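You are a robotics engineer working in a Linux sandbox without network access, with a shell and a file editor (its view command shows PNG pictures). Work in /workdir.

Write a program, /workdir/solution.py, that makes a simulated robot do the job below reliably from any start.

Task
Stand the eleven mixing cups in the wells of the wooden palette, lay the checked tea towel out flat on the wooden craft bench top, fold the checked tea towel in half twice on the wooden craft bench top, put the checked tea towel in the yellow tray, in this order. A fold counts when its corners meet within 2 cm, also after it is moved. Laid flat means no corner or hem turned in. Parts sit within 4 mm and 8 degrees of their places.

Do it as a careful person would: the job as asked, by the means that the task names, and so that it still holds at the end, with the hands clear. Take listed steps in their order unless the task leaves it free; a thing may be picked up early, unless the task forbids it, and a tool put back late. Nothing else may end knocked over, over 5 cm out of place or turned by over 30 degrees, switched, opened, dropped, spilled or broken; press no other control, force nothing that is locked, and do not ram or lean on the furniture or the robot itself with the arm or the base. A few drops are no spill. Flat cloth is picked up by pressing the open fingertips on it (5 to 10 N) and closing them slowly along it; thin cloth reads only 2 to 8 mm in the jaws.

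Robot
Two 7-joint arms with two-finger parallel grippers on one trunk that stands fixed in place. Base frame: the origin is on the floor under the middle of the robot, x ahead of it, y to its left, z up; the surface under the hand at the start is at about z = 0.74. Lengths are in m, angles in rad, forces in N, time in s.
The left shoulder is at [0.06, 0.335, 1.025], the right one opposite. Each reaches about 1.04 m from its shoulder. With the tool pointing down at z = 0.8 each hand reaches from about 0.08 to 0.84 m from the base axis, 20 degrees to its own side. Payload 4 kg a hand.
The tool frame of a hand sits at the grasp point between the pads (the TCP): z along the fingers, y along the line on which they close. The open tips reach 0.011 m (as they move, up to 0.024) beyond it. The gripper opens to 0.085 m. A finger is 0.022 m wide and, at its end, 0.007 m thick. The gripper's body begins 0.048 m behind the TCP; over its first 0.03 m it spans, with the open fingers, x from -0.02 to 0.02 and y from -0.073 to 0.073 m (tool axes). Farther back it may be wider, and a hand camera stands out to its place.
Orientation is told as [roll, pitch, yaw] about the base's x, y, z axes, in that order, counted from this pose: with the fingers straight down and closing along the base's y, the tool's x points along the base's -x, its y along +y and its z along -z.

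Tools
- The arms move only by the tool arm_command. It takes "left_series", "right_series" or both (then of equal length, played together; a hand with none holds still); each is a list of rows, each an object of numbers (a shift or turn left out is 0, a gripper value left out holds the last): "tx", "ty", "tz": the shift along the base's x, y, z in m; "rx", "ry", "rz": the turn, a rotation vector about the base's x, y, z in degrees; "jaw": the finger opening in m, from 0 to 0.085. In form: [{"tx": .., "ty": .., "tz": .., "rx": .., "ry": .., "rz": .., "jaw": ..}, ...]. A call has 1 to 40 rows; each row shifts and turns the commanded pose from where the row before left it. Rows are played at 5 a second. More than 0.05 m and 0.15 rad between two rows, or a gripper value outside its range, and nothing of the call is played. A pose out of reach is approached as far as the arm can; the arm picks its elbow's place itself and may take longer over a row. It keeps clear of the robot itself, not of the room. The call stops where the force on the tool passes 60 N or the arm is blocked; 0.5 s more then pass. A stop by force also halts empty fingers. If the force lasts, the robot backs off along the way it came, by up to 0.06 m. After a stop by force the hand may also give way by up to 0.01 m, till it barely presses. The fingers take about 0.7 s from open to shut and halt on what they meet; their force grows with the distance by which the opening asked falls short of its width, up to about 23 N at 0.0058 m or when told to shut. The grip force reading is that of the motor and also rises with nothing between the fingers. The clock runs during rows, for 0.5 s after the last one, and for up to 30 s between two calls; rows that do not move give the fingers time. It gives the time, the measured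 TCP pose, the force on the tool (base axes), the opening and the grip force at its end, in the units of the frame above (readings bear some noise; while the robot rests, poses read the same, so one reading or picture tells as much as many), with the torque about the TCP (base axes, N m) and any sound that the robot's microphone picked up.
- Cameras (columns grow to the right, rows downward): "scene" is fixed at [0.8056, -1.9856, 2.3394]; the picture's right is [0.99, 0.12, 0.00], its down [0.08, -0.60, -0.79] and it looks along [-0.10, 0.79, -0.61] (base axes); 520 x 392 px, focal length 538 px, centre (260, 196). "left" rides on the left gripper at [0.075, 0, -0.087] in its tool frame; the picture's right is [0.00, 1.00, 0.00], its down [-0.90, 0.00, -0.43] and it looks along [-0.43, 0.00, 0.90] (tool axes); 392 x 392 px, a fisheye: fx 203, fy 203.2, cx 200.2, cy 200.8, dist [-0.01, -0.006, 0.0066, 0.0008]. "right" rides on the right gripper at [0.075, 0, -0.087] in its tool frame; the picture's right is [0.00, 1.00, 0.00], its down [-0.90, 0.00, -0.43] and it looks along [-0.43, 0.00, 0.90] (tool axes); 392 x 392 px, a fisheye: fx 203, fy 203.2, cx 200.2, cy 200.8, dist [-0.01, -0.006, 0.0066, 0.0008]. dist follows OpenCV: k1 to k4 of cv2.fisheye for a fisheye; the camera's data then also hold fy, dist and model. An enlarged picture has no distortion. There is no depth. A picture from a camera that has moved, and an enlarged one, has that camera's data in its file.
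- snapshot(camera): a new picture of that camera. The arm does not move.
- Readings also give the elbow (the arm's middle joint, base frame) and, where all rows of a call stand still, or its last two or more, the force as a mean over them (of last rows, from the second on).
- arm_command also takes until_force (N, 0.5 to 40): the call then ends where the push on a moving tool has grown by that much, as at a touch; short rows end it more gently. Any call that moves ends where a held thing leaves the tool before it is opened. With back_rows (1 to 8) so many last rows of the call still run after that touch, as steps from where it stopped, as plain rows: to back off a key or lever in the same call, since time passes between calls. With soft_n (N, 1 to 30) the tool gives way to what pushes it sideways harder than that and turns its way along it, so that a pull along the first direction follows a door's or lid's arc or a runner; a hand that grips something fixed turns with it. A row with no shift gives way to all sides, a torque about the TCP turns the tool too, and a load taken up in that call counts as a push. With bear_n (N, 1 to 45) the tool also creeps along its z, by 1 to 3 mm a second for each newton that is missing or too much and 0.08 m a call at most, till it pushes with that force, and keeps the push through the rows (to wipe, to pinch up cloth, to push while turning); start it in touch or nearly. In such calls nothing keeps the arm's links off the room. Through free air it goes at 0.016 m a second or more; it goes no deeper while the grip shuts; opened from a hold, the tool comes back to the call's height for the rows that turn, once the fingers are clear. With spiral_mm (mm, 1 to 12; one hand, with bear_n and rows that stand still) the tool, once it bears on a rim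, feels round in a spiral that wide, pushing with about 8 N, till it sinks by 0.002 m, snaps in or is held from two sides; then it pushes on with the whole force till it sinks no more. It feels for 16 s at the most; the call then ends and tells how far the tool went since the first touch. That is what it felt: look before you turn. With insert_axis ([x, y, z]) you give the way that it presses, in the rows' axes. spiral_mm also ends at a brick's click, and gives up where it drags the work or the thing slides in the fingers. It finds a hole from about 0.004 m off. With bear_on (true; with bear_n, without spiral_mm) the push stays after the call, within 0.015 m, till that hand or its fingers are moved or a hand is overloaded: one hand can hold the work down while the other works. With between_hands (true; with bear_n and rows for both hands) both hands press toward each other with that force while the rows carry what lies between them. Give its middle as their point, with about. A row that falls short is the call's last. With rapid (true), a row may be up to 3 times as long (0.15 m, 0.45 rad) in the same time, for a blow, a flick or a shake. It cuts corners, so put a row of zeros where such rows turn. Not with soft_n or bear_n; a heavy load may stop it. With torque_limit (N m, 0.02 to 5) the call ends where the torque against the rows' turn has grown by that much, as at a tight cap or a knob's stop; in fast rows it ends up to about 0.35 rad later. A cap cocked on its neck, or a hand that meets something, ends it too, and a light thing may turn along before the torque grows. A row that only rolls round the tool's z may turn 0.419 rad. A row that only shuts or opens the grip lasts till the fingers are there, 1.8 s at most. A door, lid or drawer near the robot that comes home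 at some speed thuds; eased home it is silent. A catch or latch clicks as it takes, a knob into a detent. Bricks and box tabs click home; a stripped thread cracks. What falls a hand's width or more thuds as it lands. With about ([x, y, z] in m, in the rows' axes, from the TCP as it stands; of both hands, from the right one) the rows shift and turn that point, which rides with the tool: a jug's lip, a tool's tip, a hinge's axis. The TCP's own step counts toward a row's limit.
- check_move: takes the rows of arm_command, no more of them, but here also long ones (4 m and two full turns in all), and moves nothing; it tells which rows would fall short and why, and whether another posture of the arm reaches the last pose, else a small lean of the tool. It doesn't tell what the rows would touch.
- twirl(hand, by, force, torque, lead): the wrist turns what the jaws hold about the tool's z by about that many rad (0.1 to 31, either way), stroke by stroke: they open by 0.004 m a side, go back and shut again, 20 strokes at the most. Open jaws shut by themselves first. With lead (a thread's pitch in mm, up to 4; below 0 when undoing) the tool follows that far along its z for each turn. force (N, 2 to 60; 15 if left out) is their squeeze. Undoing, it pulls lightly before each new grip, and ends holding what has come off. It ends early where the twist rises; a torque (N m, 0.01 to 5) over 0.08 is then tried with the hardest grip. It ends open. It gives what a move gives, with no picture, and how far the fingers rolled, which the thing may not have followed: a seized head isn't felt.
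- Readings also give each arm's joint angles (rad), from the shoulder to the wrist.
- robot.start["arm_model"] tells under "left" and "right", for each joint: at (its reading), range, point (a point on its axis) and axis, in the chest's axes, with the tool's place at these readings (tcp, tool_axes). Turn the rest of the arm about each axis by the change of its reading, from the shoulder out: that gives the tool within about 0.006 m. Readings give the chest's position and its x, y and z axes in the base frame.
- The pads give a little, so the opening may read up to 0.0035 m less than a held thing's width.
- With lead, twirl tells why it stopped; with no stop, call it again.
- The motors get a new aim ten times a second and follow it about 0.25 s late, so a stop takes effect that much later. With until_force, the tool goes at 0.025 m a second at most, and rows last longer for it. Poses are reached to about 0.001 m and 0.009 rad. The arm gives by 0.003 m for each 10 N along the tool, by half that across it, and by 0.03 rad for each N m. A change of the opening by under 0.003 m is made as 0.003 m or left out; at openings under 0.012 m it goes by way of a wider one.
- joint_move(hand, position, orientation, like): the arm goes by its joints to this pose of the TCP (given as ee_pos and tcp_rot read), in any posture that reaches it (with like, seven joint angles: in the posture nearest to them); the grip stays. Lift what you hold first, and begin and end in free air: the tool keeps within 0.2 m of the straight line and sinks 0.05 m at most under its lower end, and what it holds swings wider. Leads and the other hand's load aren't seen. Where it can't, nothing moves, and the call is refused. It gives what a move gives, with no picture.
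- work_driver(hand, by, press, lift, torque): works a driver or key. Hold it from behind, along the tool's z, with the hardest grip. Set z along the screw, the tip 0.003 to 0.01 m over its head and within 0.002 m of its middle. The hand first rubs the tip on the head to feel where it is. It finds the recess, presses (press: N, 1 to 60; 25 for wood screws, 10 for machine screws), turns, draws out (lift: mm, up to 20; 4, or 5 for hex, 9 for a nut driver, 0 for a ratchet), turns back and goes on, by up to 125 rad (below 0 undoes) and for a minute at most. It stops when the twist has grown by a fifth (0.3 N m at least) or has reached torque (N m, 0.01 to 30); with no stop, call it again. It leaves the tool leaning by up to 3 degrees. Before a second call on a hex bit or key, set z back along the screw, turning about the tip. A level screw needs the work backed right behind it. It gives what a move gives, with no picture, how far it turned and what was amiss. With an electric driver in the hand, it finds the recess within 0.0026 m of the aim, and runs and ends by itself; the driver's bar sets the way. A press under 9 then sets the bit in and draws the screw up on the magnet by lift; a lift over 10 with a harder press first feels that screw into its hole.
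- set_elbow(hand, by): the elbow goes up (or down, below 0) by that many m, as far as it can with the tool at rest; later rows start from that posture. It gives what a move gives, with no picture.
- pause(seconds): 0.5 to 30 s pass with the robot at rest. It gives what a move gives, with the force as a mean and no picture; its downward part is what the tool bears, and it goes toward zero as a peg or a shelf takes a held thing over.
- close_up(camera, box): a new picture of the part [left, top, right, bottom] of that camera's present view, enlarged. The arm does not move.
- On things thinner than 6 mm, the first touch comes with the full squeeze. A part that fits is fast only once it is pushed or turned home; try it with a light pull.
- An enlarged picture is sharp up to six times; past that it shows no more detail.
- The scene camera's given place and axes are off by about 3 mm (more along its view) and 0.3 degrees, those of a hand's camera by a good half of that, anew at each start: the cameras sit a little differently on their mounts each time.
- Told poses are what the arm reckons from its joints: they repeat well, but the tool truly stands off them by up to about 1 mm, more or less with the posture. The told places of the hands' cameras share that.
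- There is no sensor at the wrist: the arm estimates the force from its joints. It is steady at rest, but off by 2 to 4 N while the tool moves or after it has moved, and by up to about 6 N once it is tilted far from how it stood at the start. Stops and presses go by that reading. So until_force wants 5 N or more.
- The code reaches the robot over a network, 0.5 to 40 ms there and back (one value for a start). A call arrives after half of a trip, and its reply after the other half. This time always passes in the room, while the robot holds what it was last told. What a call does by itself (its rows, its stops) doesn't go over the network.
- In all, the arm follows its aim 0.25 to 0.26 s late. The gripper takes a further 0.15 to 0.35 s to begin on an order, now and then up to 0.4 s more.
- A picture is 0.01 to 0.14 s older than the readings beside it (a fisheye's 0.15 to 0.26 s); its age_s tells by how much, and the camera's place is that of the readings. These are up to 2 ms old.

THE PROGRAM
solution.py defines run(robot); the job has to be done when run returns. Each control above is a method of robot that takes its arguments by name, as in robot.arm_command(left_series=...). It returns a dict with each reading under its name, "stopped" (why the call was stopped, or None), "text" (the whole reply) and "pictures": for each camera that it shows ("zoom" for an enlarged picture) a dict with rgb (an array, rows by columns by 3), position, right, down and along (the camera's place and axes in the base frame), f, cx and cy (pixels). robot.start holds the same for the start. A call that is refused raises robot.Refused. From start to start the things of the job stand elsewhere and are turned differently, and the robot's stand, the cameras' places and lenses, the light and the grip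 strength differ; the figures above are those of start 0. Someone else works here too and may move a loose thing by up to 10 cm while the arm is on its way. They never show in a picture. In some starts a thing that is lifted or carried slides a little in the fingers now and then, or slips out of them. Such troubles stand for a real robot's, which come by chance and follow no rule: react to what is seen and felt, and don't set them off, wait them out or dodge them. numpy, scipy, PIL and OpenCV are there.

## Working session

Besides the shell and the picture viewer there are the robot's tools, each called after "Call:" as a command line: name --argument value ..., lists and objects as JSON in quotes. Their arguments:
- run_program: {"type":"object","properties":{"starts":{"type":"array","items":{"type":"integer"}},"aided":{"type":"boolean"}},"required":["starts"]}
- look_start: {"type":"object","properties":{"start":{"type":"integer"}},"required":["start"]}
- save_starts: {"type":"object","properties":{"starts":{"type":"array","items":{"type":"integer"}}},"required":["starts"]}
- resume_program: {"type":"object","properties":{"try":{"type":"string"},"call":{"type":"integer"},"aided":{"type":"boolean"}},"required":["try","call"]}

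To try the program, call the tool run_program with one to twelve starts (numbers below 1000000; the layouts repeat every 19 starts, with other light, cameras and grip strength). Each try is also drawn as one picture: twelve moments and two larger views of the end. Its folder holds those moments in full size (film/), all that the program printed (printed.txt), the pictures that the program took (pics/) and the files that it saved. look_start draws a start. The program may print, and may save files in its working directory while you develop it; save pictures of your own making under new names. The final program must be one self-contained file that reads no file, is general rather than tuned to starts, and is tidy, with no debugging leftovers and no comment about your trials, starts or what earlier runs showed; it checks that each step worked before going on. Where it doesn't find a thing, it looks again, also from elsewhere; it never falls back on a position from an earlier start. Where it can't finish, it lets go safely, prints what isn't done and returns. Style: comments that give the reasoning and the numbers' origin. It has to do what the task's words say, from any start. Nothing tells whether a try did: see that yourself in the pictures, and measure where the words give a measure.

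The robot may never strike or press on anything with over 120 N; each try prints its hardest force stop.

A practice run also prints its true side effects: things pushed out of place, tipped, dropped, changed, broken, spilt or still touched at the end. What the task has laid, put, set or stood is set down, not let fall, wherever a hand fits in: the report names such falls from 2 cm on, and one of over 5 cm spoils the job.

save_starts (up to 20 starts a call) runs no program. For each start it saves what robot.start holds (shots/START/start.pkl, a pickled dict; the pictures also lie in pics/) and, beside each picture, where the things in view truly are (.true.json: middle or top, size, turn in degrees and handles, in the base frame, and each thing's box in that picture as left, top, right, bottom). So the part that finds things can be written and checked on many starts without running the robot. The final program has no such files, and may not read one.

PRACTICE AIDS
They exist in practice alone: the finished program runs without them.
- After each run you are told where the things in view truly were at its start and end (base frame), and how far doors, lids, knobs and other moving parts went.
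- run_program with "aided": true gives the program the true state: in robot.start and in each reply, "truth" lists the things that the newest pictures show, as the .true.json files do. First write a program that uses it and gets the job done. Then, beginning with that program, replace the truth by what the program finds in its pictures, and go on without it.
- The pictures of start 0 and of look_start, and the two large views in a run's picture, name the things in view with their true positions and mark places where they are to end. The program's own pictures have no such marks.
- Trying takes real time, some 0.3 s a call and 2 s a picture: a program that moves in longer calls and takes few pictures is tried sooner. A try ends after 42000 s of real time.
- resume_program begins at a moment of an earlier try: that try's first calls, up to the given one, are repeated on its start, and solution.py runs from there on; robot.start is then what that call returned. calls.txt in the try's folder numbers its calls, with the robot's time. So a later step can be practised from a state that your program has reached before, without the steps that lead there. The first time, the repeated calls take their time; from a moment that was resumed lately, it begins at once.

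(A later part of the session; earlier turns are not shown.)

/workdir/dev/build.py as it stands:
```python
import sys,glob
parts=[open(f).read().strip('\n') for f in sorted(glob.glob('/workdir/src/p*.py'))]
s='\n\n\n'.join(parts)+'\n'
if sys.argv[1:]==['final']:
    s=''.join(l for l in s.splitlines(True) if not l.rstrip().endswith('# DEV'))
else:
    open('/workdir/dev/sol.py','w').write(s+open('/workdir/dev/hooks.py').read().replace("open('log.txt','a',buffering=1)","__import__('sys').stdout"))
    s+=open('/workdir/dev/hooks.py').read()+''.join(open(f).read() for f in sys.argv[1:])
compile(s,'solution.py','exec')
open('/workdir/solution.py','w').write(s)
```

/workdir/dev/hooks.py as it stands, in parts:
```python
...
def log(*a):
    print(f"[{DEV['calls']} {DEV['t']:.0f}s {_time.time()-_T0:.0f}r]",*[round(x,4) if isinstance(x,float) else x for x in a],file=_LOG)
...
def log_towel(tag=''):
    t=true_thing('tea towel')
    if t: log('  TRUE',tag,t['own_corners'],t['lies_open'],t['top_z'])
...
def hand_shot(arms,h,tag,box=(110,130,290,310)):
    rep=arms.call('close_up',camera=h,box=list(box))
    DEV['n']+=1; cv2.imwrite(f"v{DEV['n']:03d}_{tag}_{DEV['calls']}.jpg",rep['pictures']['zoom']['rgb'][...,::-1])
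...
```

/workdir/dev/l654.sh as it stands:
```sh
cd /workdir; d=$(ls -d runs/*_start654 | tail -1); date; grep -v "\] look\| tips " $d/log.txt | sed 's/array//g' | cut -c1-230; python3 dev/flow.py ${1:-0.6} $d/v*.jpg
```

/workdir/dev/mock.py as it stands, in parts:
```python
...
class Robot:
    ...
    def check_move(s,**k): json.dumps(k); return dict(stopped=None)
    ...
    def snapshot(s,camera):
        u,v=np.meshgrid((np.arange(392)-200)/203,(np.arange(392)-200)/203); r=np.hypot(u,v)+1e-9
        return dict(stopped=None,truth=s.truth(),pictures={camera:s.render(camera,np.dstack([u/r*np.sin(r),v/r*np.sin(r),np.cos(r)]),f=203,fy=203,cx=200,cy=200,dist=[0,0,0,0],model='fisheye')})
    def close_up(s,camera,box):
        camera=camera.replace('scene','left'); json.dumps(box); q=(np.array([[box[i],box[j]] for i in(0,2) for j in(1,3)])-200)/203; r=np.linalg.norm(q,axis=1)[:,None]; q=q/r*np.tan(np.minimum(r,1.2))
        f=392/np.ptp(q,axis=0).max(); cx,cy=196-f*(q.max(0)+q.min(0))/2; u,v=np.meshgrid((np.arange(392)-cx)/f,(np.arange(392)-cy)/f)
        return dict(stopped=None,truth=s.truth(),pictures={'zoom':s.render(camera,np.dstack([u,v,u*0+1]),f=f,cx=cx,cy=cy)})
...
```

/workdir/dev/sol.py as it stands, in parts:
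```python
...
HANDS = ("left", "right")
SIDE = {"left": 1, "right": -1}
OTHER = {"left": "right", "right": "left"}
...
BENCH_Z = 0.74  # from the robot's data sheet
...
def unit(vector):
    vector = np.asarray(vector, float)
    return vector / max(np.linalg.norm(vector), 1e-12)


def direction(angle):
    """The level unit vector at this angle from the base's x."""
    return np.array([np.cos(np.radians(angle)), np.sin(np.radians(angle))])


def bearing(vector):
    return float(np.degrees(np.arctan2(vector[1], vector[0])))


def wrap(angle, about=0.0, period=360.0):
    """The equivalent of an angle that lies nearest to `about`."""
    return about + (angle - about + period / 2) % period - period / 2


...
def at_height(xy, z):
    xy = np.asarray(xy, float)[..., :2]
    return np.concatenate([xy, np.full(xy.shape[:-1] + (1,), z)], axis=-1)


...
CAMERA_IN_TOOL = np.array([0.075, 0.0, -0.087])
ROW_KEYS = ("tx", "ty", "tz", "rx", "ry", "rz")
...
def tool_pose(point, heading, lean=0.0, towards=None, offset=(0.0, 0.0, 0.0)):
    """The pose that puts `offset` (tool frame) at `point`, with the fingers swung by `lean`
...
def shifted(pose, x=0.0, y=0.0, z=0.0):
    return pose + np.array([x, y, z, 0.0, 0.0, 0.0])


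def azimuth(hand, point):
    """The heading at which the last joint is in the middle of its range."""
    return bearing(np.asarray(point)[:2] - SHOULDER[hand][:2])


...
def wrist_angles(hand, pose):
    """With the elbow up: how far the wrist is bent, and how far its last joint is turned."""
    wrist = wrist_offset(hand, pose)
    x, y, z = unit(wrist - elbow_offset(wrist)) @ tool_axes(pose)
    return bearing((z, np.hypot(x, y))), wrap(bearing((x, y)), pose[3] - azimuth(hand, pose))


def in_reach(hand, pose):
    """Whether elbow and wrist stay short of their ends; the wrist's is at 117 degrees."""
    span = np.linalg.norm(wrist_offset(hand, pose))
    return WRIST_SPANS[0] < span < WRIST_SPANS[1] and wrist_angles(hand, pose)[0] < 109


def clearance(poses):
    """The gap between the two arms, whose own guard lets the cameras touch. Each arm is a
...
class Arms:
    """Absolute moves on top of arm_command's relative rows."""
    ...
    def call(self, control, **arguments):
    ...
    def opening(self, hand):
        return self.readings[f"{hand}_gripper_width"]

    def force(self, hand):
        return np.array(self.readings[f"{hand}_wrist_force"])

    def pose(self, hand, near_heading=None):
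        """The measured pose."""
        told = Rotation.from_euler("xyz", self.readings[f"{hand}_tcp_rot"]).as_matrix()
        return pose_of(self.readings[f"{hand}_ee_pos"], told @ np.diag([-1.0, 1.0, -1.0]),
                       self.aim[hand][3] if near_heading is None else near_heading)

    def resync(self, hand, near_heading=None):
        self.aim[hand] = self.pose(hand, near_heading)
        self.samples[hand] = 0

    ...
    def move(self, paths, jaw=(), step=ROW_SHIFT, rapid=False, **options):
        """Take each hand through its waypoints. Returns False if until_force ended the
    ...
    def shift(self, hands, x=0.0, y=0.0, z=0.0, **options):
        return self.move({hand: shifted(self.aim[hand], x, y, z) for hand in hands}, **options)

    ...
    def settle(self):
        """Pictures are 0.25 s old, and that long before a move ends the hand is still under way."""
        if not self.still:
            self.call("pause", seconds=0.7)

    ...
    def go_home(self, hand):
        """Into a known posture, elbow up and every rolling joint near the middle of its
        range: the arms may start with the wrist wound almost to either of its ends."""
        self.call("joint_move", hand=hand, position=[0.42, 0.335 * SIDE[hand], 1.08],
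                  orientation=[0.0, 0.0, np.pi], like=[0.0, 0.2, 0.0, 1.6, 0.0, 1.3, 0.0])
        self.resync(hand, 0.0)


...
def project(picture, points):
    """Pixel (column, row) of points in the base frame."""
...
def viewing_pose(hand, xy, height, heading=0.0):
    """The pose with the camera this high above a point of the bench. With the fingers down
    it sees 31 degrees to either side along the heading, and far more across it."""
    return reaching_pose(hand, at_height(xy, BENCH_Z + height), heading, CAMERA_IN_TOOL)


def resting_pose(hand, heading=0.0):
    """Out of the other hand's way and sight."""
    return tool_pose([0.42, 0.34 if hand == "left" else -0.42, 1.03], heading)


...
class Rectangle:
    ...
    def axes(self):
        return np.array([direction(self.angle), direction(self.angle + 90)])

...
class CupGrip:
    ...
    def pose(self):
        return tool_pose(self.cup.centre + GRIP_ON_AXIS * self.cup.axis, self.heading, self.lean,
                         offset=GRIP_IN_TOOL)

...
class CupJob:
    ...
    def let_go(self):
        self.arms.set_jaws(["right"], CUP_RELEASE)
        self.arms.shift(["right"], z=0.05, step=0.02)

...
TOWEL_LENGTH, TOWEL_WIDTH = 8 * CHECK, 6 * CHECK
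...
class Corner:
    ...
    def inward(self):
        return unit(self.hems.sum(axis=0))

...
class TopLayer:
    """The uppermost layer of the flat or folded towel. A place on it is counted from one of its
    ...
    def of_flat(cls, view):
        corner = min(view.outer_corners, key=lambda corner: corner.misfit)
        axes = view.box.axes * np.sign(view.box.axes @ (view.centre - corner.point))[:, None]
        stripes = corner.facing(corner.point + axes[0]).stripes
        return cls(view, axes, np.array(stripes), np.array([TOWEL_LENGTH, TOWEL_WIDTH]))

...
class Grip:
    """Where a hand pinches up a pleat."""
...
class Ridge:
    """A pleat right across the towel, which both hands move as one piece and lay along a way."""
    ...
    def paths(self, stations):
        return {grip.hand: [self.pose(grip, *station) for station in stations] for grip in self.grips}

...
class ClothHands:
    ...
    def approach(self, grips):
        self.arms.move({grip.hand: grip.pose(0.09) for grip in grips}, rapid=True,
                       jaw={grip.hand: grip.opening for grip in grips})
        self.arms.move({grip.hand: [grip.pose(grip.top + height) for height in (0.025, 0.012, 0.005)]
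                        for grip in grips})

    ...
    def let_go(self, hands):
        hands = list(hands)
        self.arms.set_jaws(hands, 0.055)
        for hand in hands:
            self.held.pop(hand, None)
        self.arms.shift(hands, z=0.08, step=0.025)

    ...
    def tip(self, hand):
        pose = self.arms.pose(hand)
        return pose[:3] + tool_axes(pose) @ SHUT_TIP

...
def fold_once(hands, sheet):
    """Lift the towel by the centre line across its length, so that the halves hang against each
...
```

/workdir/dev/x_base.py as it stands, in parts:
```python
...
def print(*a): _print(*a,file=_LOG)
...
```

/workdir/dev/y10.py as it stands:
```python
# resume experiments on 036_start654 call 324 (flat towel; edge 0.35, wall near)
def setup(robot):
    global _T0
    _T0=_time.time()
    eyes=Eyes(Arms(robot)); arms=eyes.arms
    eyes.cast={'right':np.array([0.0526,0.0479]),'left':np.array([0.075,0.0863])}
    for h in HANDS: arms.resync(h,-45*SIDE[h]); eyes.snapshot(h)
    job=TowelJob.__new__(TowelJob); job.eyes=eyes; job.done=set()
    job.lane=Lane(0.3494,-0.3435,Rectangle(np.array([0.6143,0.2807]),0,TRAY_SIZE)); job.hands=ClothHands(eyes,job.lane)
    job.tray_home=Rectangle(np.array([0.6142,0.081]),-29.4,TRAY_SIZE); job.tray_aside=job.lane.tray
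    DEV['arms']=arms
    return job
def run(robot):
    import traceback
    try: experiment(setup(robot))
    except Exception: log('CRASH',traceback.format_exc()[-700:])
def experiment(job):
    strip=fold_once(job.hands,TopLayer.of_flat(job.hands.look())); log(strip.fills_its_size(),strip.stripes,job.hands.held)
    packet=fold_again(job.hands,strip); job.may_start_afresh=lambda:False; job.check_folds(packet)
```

View /workdir/view/m.jpg

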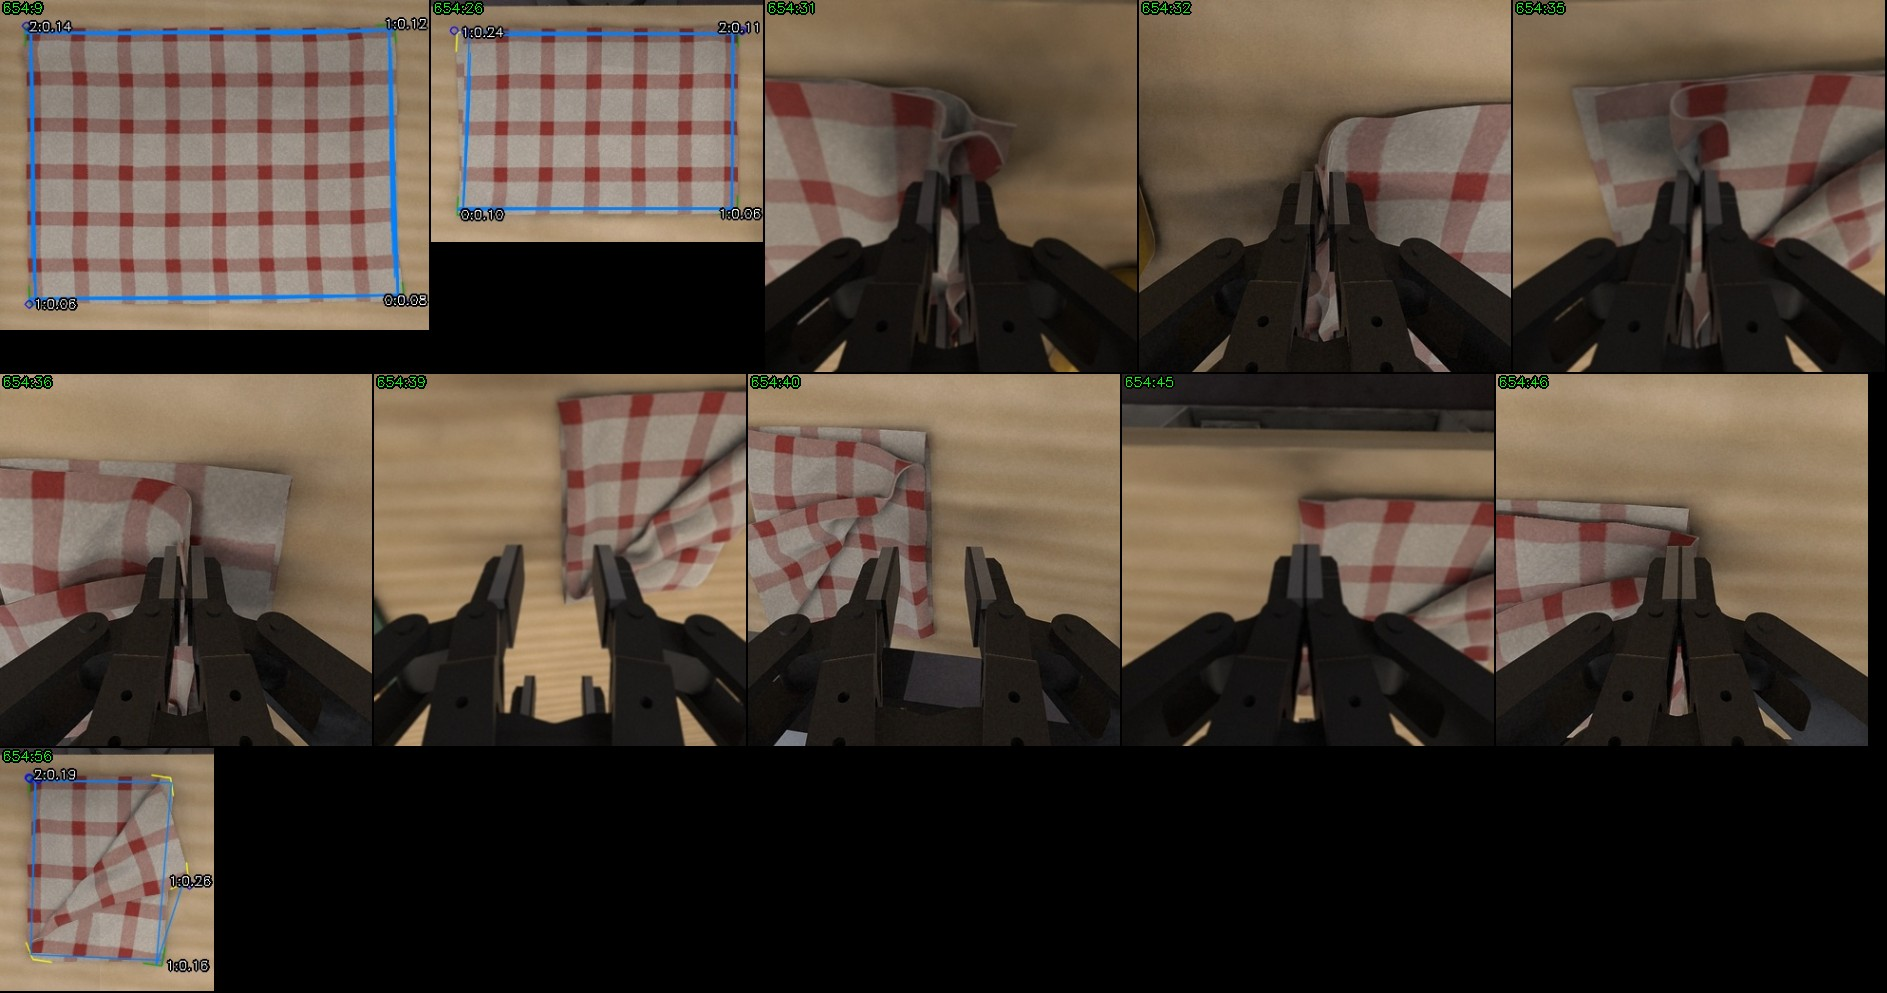

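```bash
cd /workdir; sed -n '/^class Eyes/,$p' src/p2*; cat > dev/e8.py <<'E'
def side(job,h,p,tag,r=0.05):
    arms=job.eyes.arms; c=DEV['cam']; u,v=project(c,p); w=c['f']*r/np.linalg.norm(p-np.array(c['position']))
    hand_shot(arms,h,tag,[float(x) for x in(u-w,v-0.7*w,u+w,v+0.7*w)])
def trial(job,pin,inward,step,opening=0.05,force=9,widths=(0.034,0.024,0.014,0)):
    hands,arms=job.hands,job.eyes.arms
    h='right' if inward[1]<0 else 'left'; o=OTHER[h]
    g=Grip(h,pin-opening/2*inward,direction(0),inward,opening,heading=0,step=step)
    look=bearing(inward)+25*SIDE[h]; p=at_height(pin-0.015*inward,0.75)
    arms.move({h:g.pose(0.12),o:tool_pose(at_height(pin-0.24*direction(look),BENCH_Z+0.185),look,35,offset=CAMERA_IN_TOOL)},jaw=0.085,rapid=True)
    DEV['cam']=job.eyes.snapshot(o)
    hands.approach([g]); w=opening; rows=[{'jaw':w}]*6
    for to in widths:
        n=round((w-to)/0.005); s=at_height(inward*(w-to)/2/n,-0.0001)
        rows+=[dict(zip(ROW_KEYS,s.tolist()),jaw=float(x)) for x in np.linspace(w,to,n+1)[1:]]+[{'jaw':to}]*2
        arms.call('arm_command',**{h+'_series':rows},bear_n=force); arms.resync(h); rows=[]; w=to
        log('w',to,arms.opening(h),arms.force(h),hands.tip(h)); side(job,o,p,f'w{to}')
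    arms.shift([h],z=0.02,step=0.011); side(job,o,p+[0,0,0.01],'lift')
    arms.shift([h],*0.015*inward,0.035,step=0.011); arms.settle(); side(job,o,p+[0,0,0.02],'lift',0.075); log('lifted',arms.opening(h)); log_towel()
    arms.shift([h],*-0.02*inward,-0.05,step=0.011); hands.let_go([h])
def experiment(job):
    strip=fold_once(job.hands,TopLayer.of_flat(job.hands.look()))
    view,(away,left)=strip.view,strip.axes
    u,v=strip.axes@(view.edge-view.centre).T
    place=np.percentile(u,10)+0.048; r,l=np.percentile(v[np.abs(u-place)<0.012],[15,85]); c=view.centre+place*away
    trial(job,c+(r+TOWEL_WIDTH-0.034)*left,-left,0.002)
    trial(job,c+(r+0.040)*left,left,0.001)
E
python3 dev/build.py dev/y10.py dev/e8.py && KIN=1 N=90 timeout 400 python3 dev/mock.py 654 exp | cut -c1-200 | grep "clear\|Trouble\|Error" | grep -v "^1[0-9] clear" | awk 'NR==2||NR==3||NR==4||NR>13' | head -14
```

```text
class Eyes:
    """The hand cameras."""

    def __init__(self, arms):
        self.arms = arms
        self.mount_error = {hand: np.zeros(3) for hand in HANDS}  # in the tool frame
        self.cast = {hand: np.zeros(2) for hand in HANDS}
        self.last = {}  # each camera's last snapshot, and the pose that it was taken at

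    def balance(self, hand):
        """Find the colour cast, of up to 0.1, while the hand looks down on the bench: most of
        what is a little red and yellow there is the bench itself."""
        x, y = self.arms.pose(hand)[:2]
        view = TopView([self.snapshot(hand)], (x - 0.05, y - 0.4), (x + 0.4, y + 0.4), BENCH_Z, 0.004)
        warm = view.seen & (view.redness > 0) & (view.yellowness > 0.1) & (view.yellowness < 0.45)
        self.cast[hand] += np.median([view.redness[warm], view.yellowness[warm]], axis=1) - WOOD_COLOUR
        log('cast', hand, self.cast[hand])  # DEV

    def corrected(self, hand, picture):
        error = tool_axes(self.arms.pose(hand)) @ self.mount_error[hand]
        return dict(picture, position=np.asarray(picture["position"]) - error, cast=self.cast[hand])

    def snapshot(self, hand):
        self.arms.settle()
        picture = self.corrected(hand, self.arms.call("snapshot", camera=hand)["pictures"][hand])
        self.last[hand] = picture, self.arms.pose(hand)
        return picture

    def close_up(self, hand, low, high, z):
        """An enlarged picture of a level rectangle. The camera rides on the tool, so any
        earlier snapshot tells where in the present view that lies."""
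        self.arms.settle()
        (picture, then), now = self.last[hand], self.arms.pose(hand)
        corners = at_height(list(itertools.product(*zip(low, high))), z)
        in_tool = (corners - now[:3]) @ tool_axes(now)
        pixels = project(picture, then[:3] + in_tool @ tool_axes(then).T)
        size = picture["rgb"].shape[0]
        first = np.clip(pixels.min(axis=0), 0, size - 20)
        last = np.clip(pixels.max(axis=0), first + 20, size)
        reply = self.arms.call("close_up", camera=hand, box=[*first.tolist(), *last.tolist()])
        return self.corrected(hand, reply["pictures"]["zoom"])

    def tiles(self, hand, low, high, z, count=2):
        """Close-ups that cover a level rectangle in count x count parts."""
        size = np.subtract(high, low) / count
        return [self.close_up(hand, low + size * tile, low + size * tile + size, z)
                for tile in itertools.product(range(count), repeat=2)]


def viewing_pose(hand, xy, height, heading=0.0):
    """The pose with the camera this high above a point of the bench. With the fingers down
    it sees 31 degrees to either side along the heading, and far more across it."""
    return reaching_pose(hand, at_height(xy, BENCH_Z + height), heading, CAMERA_IN_TOOL)


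def resting_pose(hand, heading=0.0):
    """Out of the other hand's way and sight."""
    return tool_pose([0.42, 0.34 if hand == "left" else -0.42, 1.03], heading)
26 clear 0.142 | l [0.509 0.305 0.791] span,q5,q6,q6,q7,ely [0.55 0.31 1.12 1.21 2.39 0.47] | r [0.415 0.111 0.858] span,q5,q6,q6,q7,ely [ 0.6   0.17  1.15  1.25  0.91 -0.1 ]
29 clear 0.136 | r [0.415 0.111 0.828] span,q5,q6,q6,q7,ely [ 0.6   0.02  1.09  1.09  0.91 -0.09]
30 clear 0.134 | r [0.415 0.111 0.743] span,q5,q6,q6,q7,ely [ 0.59  0.02  0.9   1.01  0.91 -0.07]
47 clear 0.092 | l [ 0.425 -0.157  0.857] span,q5,q6,q6,q7,ely [0.64 0.46 0.87 1.28 2.26 0.45] | r [ 0.532 -0.344  0.791] span,q5,q6,q6,q7,ely [ 0.59  0.27  0.8   1.32  2.03 -0.13]
50 clear 0.135 | l [ 0.425 -0.157  0.827] span,q5,q6,q6,q7,ely [0.63 0.41 1.21 1.21 0.68 0.02]
51 clear 0.133 | l [ 0.425 -0.157  0.742] span,q5,q6,q6,q7,ely [0.63 0.45 1.05 1.15 0.67 0.02]
52 clear 0.140 | l [ 0.425 -0.149  0.742] span,q5,q6,q6,q7,ely [0.62 0.45 1.03 1.05 0.65 0.  ]
54 clear 0.149 | l [ 0.424 -0.144  0.742] span,q5,q6,q6,q7,ely [0.61 0.45 1.02 1.02 0.63 0.01]
56 clear 0.154 | l [ 0.424 -0.139  0.742] span,q5,q6,q6,q7,ely [0.61 0.45 1.   1.01 0.62 0.01]
58 clear 0.159 | l [ 0.424 -0.132  0.741] span,q5,q6,q6,q7,ely [0.6  0.45 0.99 1.   0.61 0.01]
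60 clear 0.160 | l [ 0.424 -0.132  0.761] span,q5,q6,q6,q7,ely [0.6  0.45 1.01 1.03 0.61 0.02]
62 clear 0.162 | l [ 0.423 -0.117  0.796] span,q5,q6,q6,q7,ely [0.6  0.43 1.04 1.07 0.61 0.03]
65 clear 0.157 | l [ 0.424 -0.137  0.746] span,q5,q6,q6,q7,ely [0.6  0.45 1.01 1.05 0.62 0.03]
66 clear 0.157 | l [ 0.424 -0.137  0.746] span,q5,q6,q6,q7,ely [0.6  0.45 1.01 1.01 0.62 0.01]
```

```bash
cd /workdir; sed -i 's/pin-0.24\*direction(look),BENCH_Z+0.185),look,35/pin-0.2*direction(look),BENCH_Z+0.19),look,22/' dev/e8.py; python3 dev/build.py dev/y10.py dev/e8.py && KIN=1 N=90 timeout 400 python3 dev/mock.py 654 exp | cut -c1-200 | grep "^26 \|^47 \|Trouble\|Error"
```

```text
26 clear 0.101 | l [0.505 0.296 0.799] span,q5,q6,q6,q7,ely [0.51 0.21 0.97 1.21 2.23 0.42] | r [0.415 0.111 0.858] span,q5,q6,q6,q7,ely [ 0.6   0.17  1.15  1.25  0.91 -0.1 ]
47 clear 0.058 | l [ 0.425 -0.157  0.857] span,q5,q6,q6,q7,ely [0.64 0.37 0.84 1.28 2.09 0.4 ] | r [ 0.528 -0.335  0.799] span,q5,q6,q6,q7,ely [ 0.56  0.32  0.81  1.11  1.92 -0.13]
```

Call:
resume_program --try "036_start654" --call 324 --aided true

```text
start 654: the program ran to its end; ended at 465 s after 33 calls; force stops 0; side effects: towel tray was pushed out of place; cup towel is still touched; picture: runs/047_start654/film.png
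truly, at the start (base frame, m): mixing cup middle [0.413, -0.396, 0.764], turned -87.0 degrees; mixing cup middle [0.418, -0.447, 0.764], turned -90.0 degrees; mixing cup middle [0.418, -0.513, 0.764], turned -90.0 degrees; mixing cup middle [0.418, -0.579, 0.764], turned -90.0 degrees; mixing cup middle [0.474, -0.414, 0.764], turned -90.0 degrees; mixing cup middle [0.474, -0.48, 0.764], turned -90.0 degrees; mixing cup middle [0.474, -0.546, 0.764], turned -90.0 degrees; mixing cup middle [0.539, -0.359, 0.764], turned 171.0 degrees; mixing cup middle [0.534, -0.467, 0.764], turned -54.0 degrees; mixing cup middle [0.469, -0.598, 0.764], turned -20.0 degrees; mixing cup middle [0.53, -0.579, 0.764], turned -90.0 degrees; checked tea towel middle [0.652, -0.197, 0.759], its own corners [[0.615, -0.238, 0.741], [0.587, -0.115, 0.741], [0.631, -0.101, 0.741], [0.739, -0.264, 0.741]], 32% lying open; wooden craft bench top top [0.745, -0.155, 0.74], turned -90.0 degrees; towel tray top [0.614, 0.079, 0.744], turned -119.0 degrees; yellow tray middle [0.614, 0.079, 0.752], turned -119.0 degrees; cup board middle [0.56, -0.48, 0.748], turned -90.0 degrees
truly, at the end (base frame, m): checked tea towel middle [0.466, -0.022, 0.742], its own corners [[0.377, 0.13, 0.751], [0.375, 0.124, 0.743], [0.37, -0.173, 0.741], [0.372, -0.161, 0.746]], 50% lying open; wooden craft bench top top [0.745, -0.155, 0.74], turned -90.0 degrees; yellow tray middle [0.614, 0.278, 0.752], turned -90.0 degrees; lamp head middle [0.595, 0.075, 0.458], turned 90.0 degrees; lamp head middle [0.595, 0.01, 0.458], turned 90.0 degrees; lamp stem middle [0.68, 0.01, 0.487], turned 90.0 degrees
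```

```bash
cd /workdir; sh dev/l654.sh 0.95 | sed -n '1p;10,$p'; d=$(ls -d runs/*_start654 | tail -1); python3 dev/flow.py 1.55 $(ls $d/v*.jpg | tail -n +3)
```

```text
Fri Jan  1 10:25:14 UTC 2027
[26 454s 209r]   TRUE  [[0.373, 0.127, 0.742], [0.372, 0.12, 0.741], [0.371, -0.176, 0.741], [0.373, -0.164, 0.746]] 0.51 0.753
[32 465s 236r] w 0.034 0.0328 [-1.5  3.1  9.5] [0.4183 0.1046 0.7405]
[32 465s 236r] CRASH ^^^^^^^^^
  File "solution.py", line 2319, in trial
    log('w',to,arms.opening(h),arms.force(h),hands.tip(h)); side(job,o,p,f'w{to}')
                                                            ~~~~^^^^^^^^^^^^^^^^^^
  File "solution.py", line 2306, in side
    hand_shot(arms,h,tag,[float(x) for x in(u-w,v-0.7*w,u+w,v+0.7*w)])
    ~~~~~~~~~^^^^^^^^^^^^^^^^^^^^^^^^^^^^^^^^^^^^^^^^^^^^^^^^^^^^^^^^^
  File "solution.py", line 2247, in hand_shot
    rep=arms.call('close_up',camera=h,box=list(box))
  File "solution.py", line 206, in call
    raise Trouble(f"{control} was refused: {refusal}") from refusal
<run_path>.Trouble: close_up was refused: -1.2820981062525405 is not a number from 0 to 392

(332, 766, 3)Traceback (most recent call last):
  File "/workdir/dev/flow.py", line 24, in <module>
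    flow(items)
    ~~~~^^^^^^^
  File "/workdir/dev/flow.py", line 9, in flow
    rows=[r for r in rows if r]; M=np.zeros((sum(max(i.shape[0] for i in r)+2 for r in rows),max(sum(i.shape[1]+2 for i in r) for r in rows),3),np.uint8); y=0
                                                                                             ~~~^^^^^^^^^^^^^^^^^^^^^^^^^^^^^^^^^^^^^^^^^^^^
ValueError: max() iterable argument is empty
```

View /workdir/view/m.jpg

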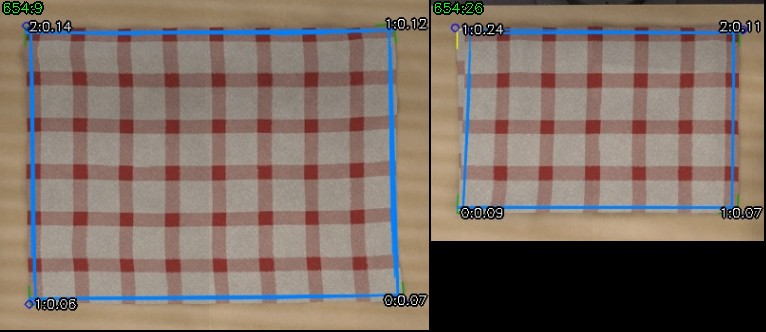

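```bash
cd /workdir; sed -i 's/box=list(box))/box=np.clip(box,0,392).tolist())/' dev/hooks.py; sed -i 's/look,22,/look,26,/' dev/e8.py; sed -i "s/json.dumps(box);/json.dumps(box); assert 0<=min(box) and max(box)<=392;/" dev/mock.py; python3 dev/build.py dev/y10.py dev/e8.py
```

```text
(no output)
```

Call:
resume_program --try "036_start654" --call 324 --aided true

```text
start 654: the program ran to its end; ended at 504 s after 68 calls; force stops 0; side effects: towel tray was pushed out of place; picture: runs/048_start654/film.png
truly, at the start (base frame, m): mixing cup middle [0.413, -0.396, 0.764], turned -87.0 degrees; mixing cup middle [0.418, -0.447, 0.764], turned -90.0 degrees; mixing cup middle [0.418, -0.513, 0.764], turned -90.0 degrees; mixing cup middle [0.418, -0.579, 0.764], turned -90.0 degrees; mixing cup middle [0.474, -0.414, 0.764], turned -90.0 degrees; mixing cup middle [0.474, -0.48, 0.764], turned -90.0 degrees; mixing cup middle [0.474, -0.546, 0.764], turned -90.0 degrees; mixing cup middle [0.539, -0.359, 0.764], turned 171.0 degrees; mixing cup middle [0.534, -0.467, 0.764], turned -54.0 degrees; mixing cup middle [0.469, -0.598, 0.764], turned -20.0 degrees; mixing cup middle [0.53, -0.579, 0.764], turned -90.0 degrees; checked tea towel middle [0.652, -0.197, 0.759], its own corners [[0.615, -0.238, 0.741], [0.587, -0.115, 0.741], [0.631, -0.101, 0.741], [0.739, -0.264, 0.741]], 32% lying open; wooden craft bench top top [0.745, -0.155, 0.74], turned -90.0 degrees; towel tray top [0.614, 0.079, 0.744], turned -119.0 degrees; yellow tray middle [0.614, 0.079, 0.752], turned -119.0 degrees; cup board middle [0.56, -0.48, 0.748], turned -90.0 degrees
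truly, at the end (base frame, m): mixing cup middle [0.603, -0.401, 0.769], turned -87.0 degrees; mixing cup middle [0.698, -0.401, 0.769], turned -90.0 degrees; mixing cup middle [0.651, -0.428, 0.769], turned -20.0 degrees; checked tea towel middle [0.466, -0.019, 0.743], its own corners [[0.374, 0.118, 0.742], [0.381, 0.119, 0.741], [0.376, -0.163, 0.742], [0.371, -0.148, 0.752]], 49% lying open; wooden craft bench top top [0.745, -0.155, 0.74], turned -90.0 degrees; cup board middle [0.56, -0.48, 0.748], turned -90.0 degrees; wooden palette middle [0.65, -0.48, 0.758], turned -90.0 degrees; small camera middle [0.59, -0.345, 0.454], turned 90.0 degrees; camera boom middle [0.697, -0.445, 0.467], turned 90.0 degrees; tube joiner middle [0.755, -0.37, 0.473], turned 90.0 degrees; column head middle [0.755, -0.31, 0.468], turned 90.0 degrees; lamp head middle [0.595, 0.01, 0.458], turned 90.0 degrees
```

```bash
cd /workdir; sh dev/l654.sh 0.95 | sed -n '1p;10,$p'; d=$(ls -d runs/*_start654 | tail -1); python3 dev/flow.py 1.55 $(ls $d/v*.jpg | tail -n +3)
```

```text
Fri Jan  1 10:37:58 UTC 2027
[26 455s 295r]   TRUE  [[0.373, 0.125, 0.741], [0.372, 0.118, 0.741], [0.378, -0.179, 0.741], [0.376, -0.167, 0.746]] 0.51 0.754
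[27 459s 303r]   ELBOW y 0.4351
[32 466s 341r] w 0.034 0.0348 [-1.3  3.   9.8] [0.4189 0.1031 0.7403]
[34 468s 368r] w 0.024 0.0172 [-1.   2.3  8.6] [0.4196 0.0965 0.7419]
[36 470s 389r] w 0.014 0.014 [-0.7  3.2  9.1] [0.4197 0.0927 0.742 ]
[38 471s 411r] w 0 0.0036 [-0.2  4.2  8.4] [0.4199 0.0872 0.7421]
[44 475s 458r] lifted 0.0036
[44 475s 458r]   TRUE  [[0.375, 0.079, 0.799], [0.382, 0.088, 0.796], [0.376, -0.175, 0.741], [0.375, -0.163, 0.746]] 0.45 0.815
[53 491s 530r] w 0.034 0.0332 [-0.1  0.7  9.9] [ 0.4221 -0.1539  0.7405]
[55 492s 541r] w 0.024 0.024 [-1.1  0.3  9. ] [ 0.4221 -0.1485  0.7414]
[57 494s 554r] w 0.014 0.0144 [-0.5 -1.   8.4] [ 0.4224 -0.1438  0.742 ]
[59 495s 578r] w 0 0.008 [-0.2 -2.3  7.8] [ 0.4223 -0.1389  0.7423]
[65 499s 626r] lifted 0.0032
[65 499s 626r]   TRUE  [[0.371, 0.113, 0.742], [0.379, 0.114, 0.741], [0.38, -0.136, 0.792], [0.376, -0.115, 0.816]] 0.44 0.818
(1122, 1889, 3)
(2440, 1830, 3)
```

View /workdir/view/m.jpg

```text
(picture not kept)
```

```bash
cd /workdir; cat > dev/t_f2.py <<'E'
import sys,os; sys.path.insert(0,'/workdir/dev'); os.chdir('/tmp')
from sol import *
left=np.array([0,1.])
for x0,x1 in((0.418,0.526),(0.418,0.538)):
 for yc in(-0.07,-0.025,0.005):
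  for T in (8,0):
    start,end=np.array([(x0+x1)/2,0.111+yc]),np.array([(x0+x1)/2,-0.105+yc])
    st=[(start+s*(end-start),h,t*T/20,s) for s,h,t in((0.15,0.05,-5),(0.5,0.11,0),(0.85,0.055,15),(1,0.012,20))]
    ends=np.array([[x0,0.136+yc],[x1,0.136+yc]])
    for order,*flips in itertools.product((1,-1),repeat=3):
        best=[]
        for l in (0,5,10,15,20):
            G=[]; leans=(0,l)[::order]
            for hand,p,l_,f in zip(HANDS,ends[::order],leans,flips):
                al=f*unit(ends.mean(0)-p); G.append(Grip(hand,p,al,np.zeros(2),0.05,heading=wrap(bearing(al),azimuth(hand,p)),lean=f*l_))
            R=Ridge(G,-left); cl=[];b=[];tw=[];ok=True
            for s in [(R.middle,0,0,0),*st]:
                P={g.hand:R.pose(g,*s) for g in G}; cl.append(clearance(P))
                for h,p in P.items(): a=wrist_angles(h,p); b.append(a[0]); tw.append(abs(a[1])); ok&=in_reach(h,p)
            if ok and min(b)>10 and max(tw)<165 and min(cl)>0: best.append((l,round(min(cl),3),round(min(b)),round(max(tw))))
        if best: print(x1,yc,T,'near=',HANDS[order<0],flips,best)
E
python3 dev/t_f2.py
```

```text
0.526 -0.07 8 near= left [1, -1] [(20, 0.006, 32, 59)]
0.526 -0.07 8 near= left [-1, -1] [(10, 0.007, 32, 143), (15, 0.013, 32, 143), (20, 0.016, 32, 143)]
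0.526 -0.07 0 near= left [1, -1] [(20, 0.006, 32, 55)]
0.526 -0.07 0 near= left [-1, -1] [(10, 0.007, 32, 143), (15, 0.013, 32, 143), (20, 0.016, 32, 143)]
0.526 -0.07 0 near= right [-1, -1] [(5, 0.003, 27, 156)]
0.526 -0.025 8 near= left [-1, -1] [(10, 0.01, 29, 148), (15, 0.017, 29, 148)]
0.526 -0.025 0 near= left [-1, 1] [(15, 0.002, 29, 163)]
0.526 -0.025 0 near= left [-1, -1] [(10, 0.01, 29, 148), (15, 0.017, 29, 148)]
0.526 -0.025 0 near= right [-1, -1] [(5, 0.001, 30, 150), (10, 0.012, 30, 150)]
0.526 0.005 8 near= left [-1, -1] [(5, 0.0, 27, 152), (10, 0.011, 27, 152)]
0.526 0.005 0 near= left [-1, -1] [(5, 0.0, 27, 152), (10, 0.011, 27, 152)]
0.526 0.005 0 near= right [1, -1] [(15, 0.002, 32, 164)]
0.526 0.005 0 near= right [-1, -1] [(10, 0.01, 32, 147), (15, 0.018, 32, 147)]
0.538 -0.07 8 near= left [1, -1] [(10, 0.001, 32, 59), (15, 0.009, 32, 59), (20, 0.017, 32, 59)]
0.538 -0.07 8 near= left [-1, -1] [(5, 0.002, 32, 143), (10, 0.011, 32, 143), (15, 0.016, 32, 143), (20, 0.018, 32, 143)]
0.538 -0.07 0 near= left [1, -1] [(10, 0.001, 32, 55), (15, 0.009, 32, 55), (20, 0.017, 32, 55)]
0.538 -0.07 0 near= left [-1, -1] [(5, 0.002, 32, 143), (10, 0.011, 32, 143), (15, 0.016, 32, 143), (20, 0.018, 32, 143)]
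0.538 -0.07 0 near= right [-1, -1] [(5, 0.008, 27, 156)]
0.538 -0.025 8 near= left [1, -1] [(10, 0.001, 29, 57), (15, 0.009, 29, 57)]
0.538 -0.025 8 near= left [-1, -1] [(5, 0.004, 29, 148), (10, 0.013, 29, 148), (15, 0.02, 29, 148)]
0.538 -0.025 0 near= left [1, -1] [(10, 0.001, 29, 52), (15, 0.009, 29, 52)]
0.538 -0.025 0 near= left [-1, 1] [(10, 0.003, 29, 161), (15, 0.014, 29, 163)]
0.538 -0.025 0 near= left [-1, -1] [(5, 0.004, 29, 148), (10, 0.013, 29, 148), (15, 0.02, 29, 148)]
0.538 -0.025 0 near= right [1, -1] [(10, 0.003, 30, 160)]
0.538 -0.025 0 near= right [-1, 1] [(10, 0.001, 30, 51)]
0.538 -0.025 0 near= right [-1, -1] [(5, 0.006, 30, 150), (10, 0.016, 30, 150)]
0.538 0.005 8 near= left [1, -1] [(10, 0.001, 27, 56)]
0.538 0.005 8 near= left [-1, -1] [(5, 0.005, 27, 152), (10, 0.015, 27, 152)]
0.538 0.005 8 near= right [-1, 1] [(10, 0.001, 25, 53)]
0.538 0.005 0 near= left [1, -1] [(10, 0.001, 27, 51)]
0.538 0.005 0 near= left [-1, 1] [(10, 0.003, 27, 159)]
0.538 0.005 0 near= left [-1, -1] [(5, 0.005, 27, 152), (10, 0.015, 27, 152)]
0.538 0.005 0 near= right [1, -1] [(10, 0.003, 32, 163), (15, 0.014, 32, 164)]
0.538 0.005 0 near= right [-1, 1] [(10, 0.001, 32, 53), (15, 0.009, 32, 53)]
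0.538 0.005 0 near= right [-1, -1] [(5, 0.004, 32, 147), (10, 0.014, 32, 147), (15, 0.021, 32, 147)]
```

```bash
cd /workdir; cat > dev/z3.py <<'E'
def run(robot):
    arms=Arms(robot)
    for h in reversed(HANDS): arms.go_home(h)
    arms.move({'right':viewing_pose('right',(0.47,0),0.35,90),'left':resting_pose('left',-90)},rapid=True)
    for yc,ang,x in((-0.025,0,0.47),(0.005,4,0.465),(-0.035,-4,0.48)):
      away,left=direction(ang),direction(ang+90); c=np.array([x,yc])
      for order in(1,-1):
        for span in(0.1,0.118):
            out=[]
            for l in(0,5,10,15,20):
                ends=c+np.outer([-0.05,span-0.05],away)+0.136*left; start=ends.mean(0)-0.025*left; end=start-0.216*left
                st=[(start+s*(end-start),h,0,s) for s,h in((0.15,0.05),(0.5,0.11),(0.85,0.055),(1,0.012))]; G=[]
                for hand,p,l_ in zip(HANDS,ends[::order],(0,l)[::order]):
                    al=-unit(ends.mean(0)-p); G.append(Grip(hand,p,al,-left,0.05,heading=wrap(bearing(al),azimuth(hand,p)),lean=-l_,step=0.002))
                R=Ridge(G,-left); P=R.paths(st); P={g.hand:[g.pose(0.09),g.pose(0)]+P[g.hand] for g in G}
                for h in HANDS: P[h]+=[shifted(P[h][-1],*-0.04*left),shifted(P[h][-1],*-0.04*left,0.05)]
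                rows,_=arms.rows(P,0.3,45.); r=robot.check_move(**{h+'_series':rows[h] for h in HANDS}); n=len(rows['left'])
                why=[k[0]+str(int(__import__('re').findall(r'\d+',v)[0])-n)+('M' if 'meet' in v else 'r') for k,v in r.items() if 'fall short' in k]
                out.append(f"{l}:{min(clearance({h:P[h][i] for h in HANDS}) for i in range(1,6)):.3f}{''.join(why)}")
            print(yc,'near',HANDS[order<0],span,*out)
E
python3 dev/build.py dev/z3.py
```

```text
(no output)
```

Call:
run_program --starts '[1]' --aided true

```text
start 1: the program ran to its end; ended at 22 s after 63 calls; force stops 0; side effects: none; picture: runs/049_start1/film.png
truly, at the start (base frame, m): mixing cup middle [0.463, -0.306, 0.764], turned 117.0 degrees; mixing cup middle [0.418, -0.397, 0.764], turned -90.0 degrees; mixing cup middle [0.418, -0.463, 0.764], turned -90.0 degrees; mixing cup middle [0.416, -0.52, 0.764], turned 84.0 degrees; mixing cup middle [0.608, -0.579, 0.758], turned -169.0 degrees; mixing cup middle [0.474, -0.43, 0.764], turned -90.0 degrees; mixing cup middle [0.474, -0.496, 0.764], turned -90.0 degrees; mixing cup middle [0.355, -0.315, 0.756], turned -91.0 degrees; mixing cup middle [0.53, -0.397, 0.764], turned -90.0 degrees; mixing cup middle [0.53, -0.463, 0.764], turned -90.0 degrees; mixing cup middle [0.53, -0.529, 0.764], turned -90.0 degrees; checked tea towel middle [0.646, -0.134, 0.757], its own corners [[0.622, -0.179, 0.741], [0.564, -0.06, 0.741], [0.603, -0.065, 0.759], [0.772, -0.184, 0.741]], 29% lying open; wooden craft bench top top [0.745, -0.105, 0.74], turned -90.0 degrees; towel tray top [0.544, 0.139, 0.744], turned -90.0 degrees; yellow tray middle [0.544, 0.139, 0.752], turned -90.0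 degrees; cup board middle [0.56, -0.43, 0.748], turned -90.0 degrees
truly, at the end (base frame, m): mixing cup middle [0.463, -0.306, 0.764], turned 117.0 degrees; mixing cup middle [0.418, -0.397, 0.764], turned -90.0 degrees; mixing cup middle [0.418, -0.463, 0.764], turned -90.0 degrees; mixing cup middle [0.416, -0.52, 0.764], turned 84.0 degrees; mixing cup middle [0.608, -0.579, 0.758], turned -169.0 degrees; mixing cup middle [0.474, -0.43, 0.764], turned -90.0 degrees; mixing cup middle [0.474, -0.496, 0.764], turned -90.0 degrees; mixing cup middle [0.355, -0.315, 0.756], turned -91.0 degrees; mixing cup middle [0.53, -0.397, 0.764], turned -90.0 degrees; mixing cup middle [0.53, -0.463, 0.764], turned -90.0 degrees; mixing cup middle [0.53, -0.529, 0.764], turned -90.0 degrees; checked tea towel middle [0.646, -0.134, 0.757], its own corners [[0.622, -0.179, 0.741], [0.564, -0.06, 0.741], [0.603, -0.065, 0.759], [0.772, -0.184, 0.741]], 29% lying open; wooden craft bench top top [0.745, -0.105, 0.74], turned -90.0 degrees; towel tray top [0.544, 0.139, 0.744], turned -90.0 degrees; yellow tray middle [0.544, 0.139, 0.752], turned -90.0 degrees; cup board middle [0.56, -0.43, 0.748], turned -90.0 degrees
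-0.025 near left 0.1 0:-0.019r-7M 5:-0.005 10:0.006 15:0.014 20:0.020
-0.025 near left 0.118 0:-0.011 5:0.002 10:0.012 15:0.018 20:0.023
-0.025 near right 0.1 0:-0.018l-7M 5:-0.003 10:0.008 15:0.018 20:0.025
-0.025 near right 0.118 0:-0.010 5:0.004 10:0.015 15:0.023 20:0.030
0.005 near left 0.1 0:-0.022l-6Mr-7M 5:-0.008 10:0.003 15:0.010 20:0.014
0.005 near left 0.118 0:-0.014 5:-0.001 10:0.007 15:0.013 20:0.018
0.005 near right 0.1 0:-0.015l-7M 5:0.001 10:0.014 15:0.025 20:0.033
0.005 near right 0.118 0:-0.005 5:0.010 10:0.022 15:0.031 20:0.038
-0.035 near left 0.1 0:-0.018 5:-0.002 10:0.010 15:0.019 20:0.025
-0.035 near left 0.118 0:-0.009 5:0.006 10:0.016 15:0.024 20:0.029
-0.035 near right 0.1 0:-0.024r-7M 5:-0.010 10:-0.000 15:0.007 20:0.013
-0.035 near right 0.118 0:-0.016l-7M 5:-0.004 10:0.005 15:0.011 20:0.013
```

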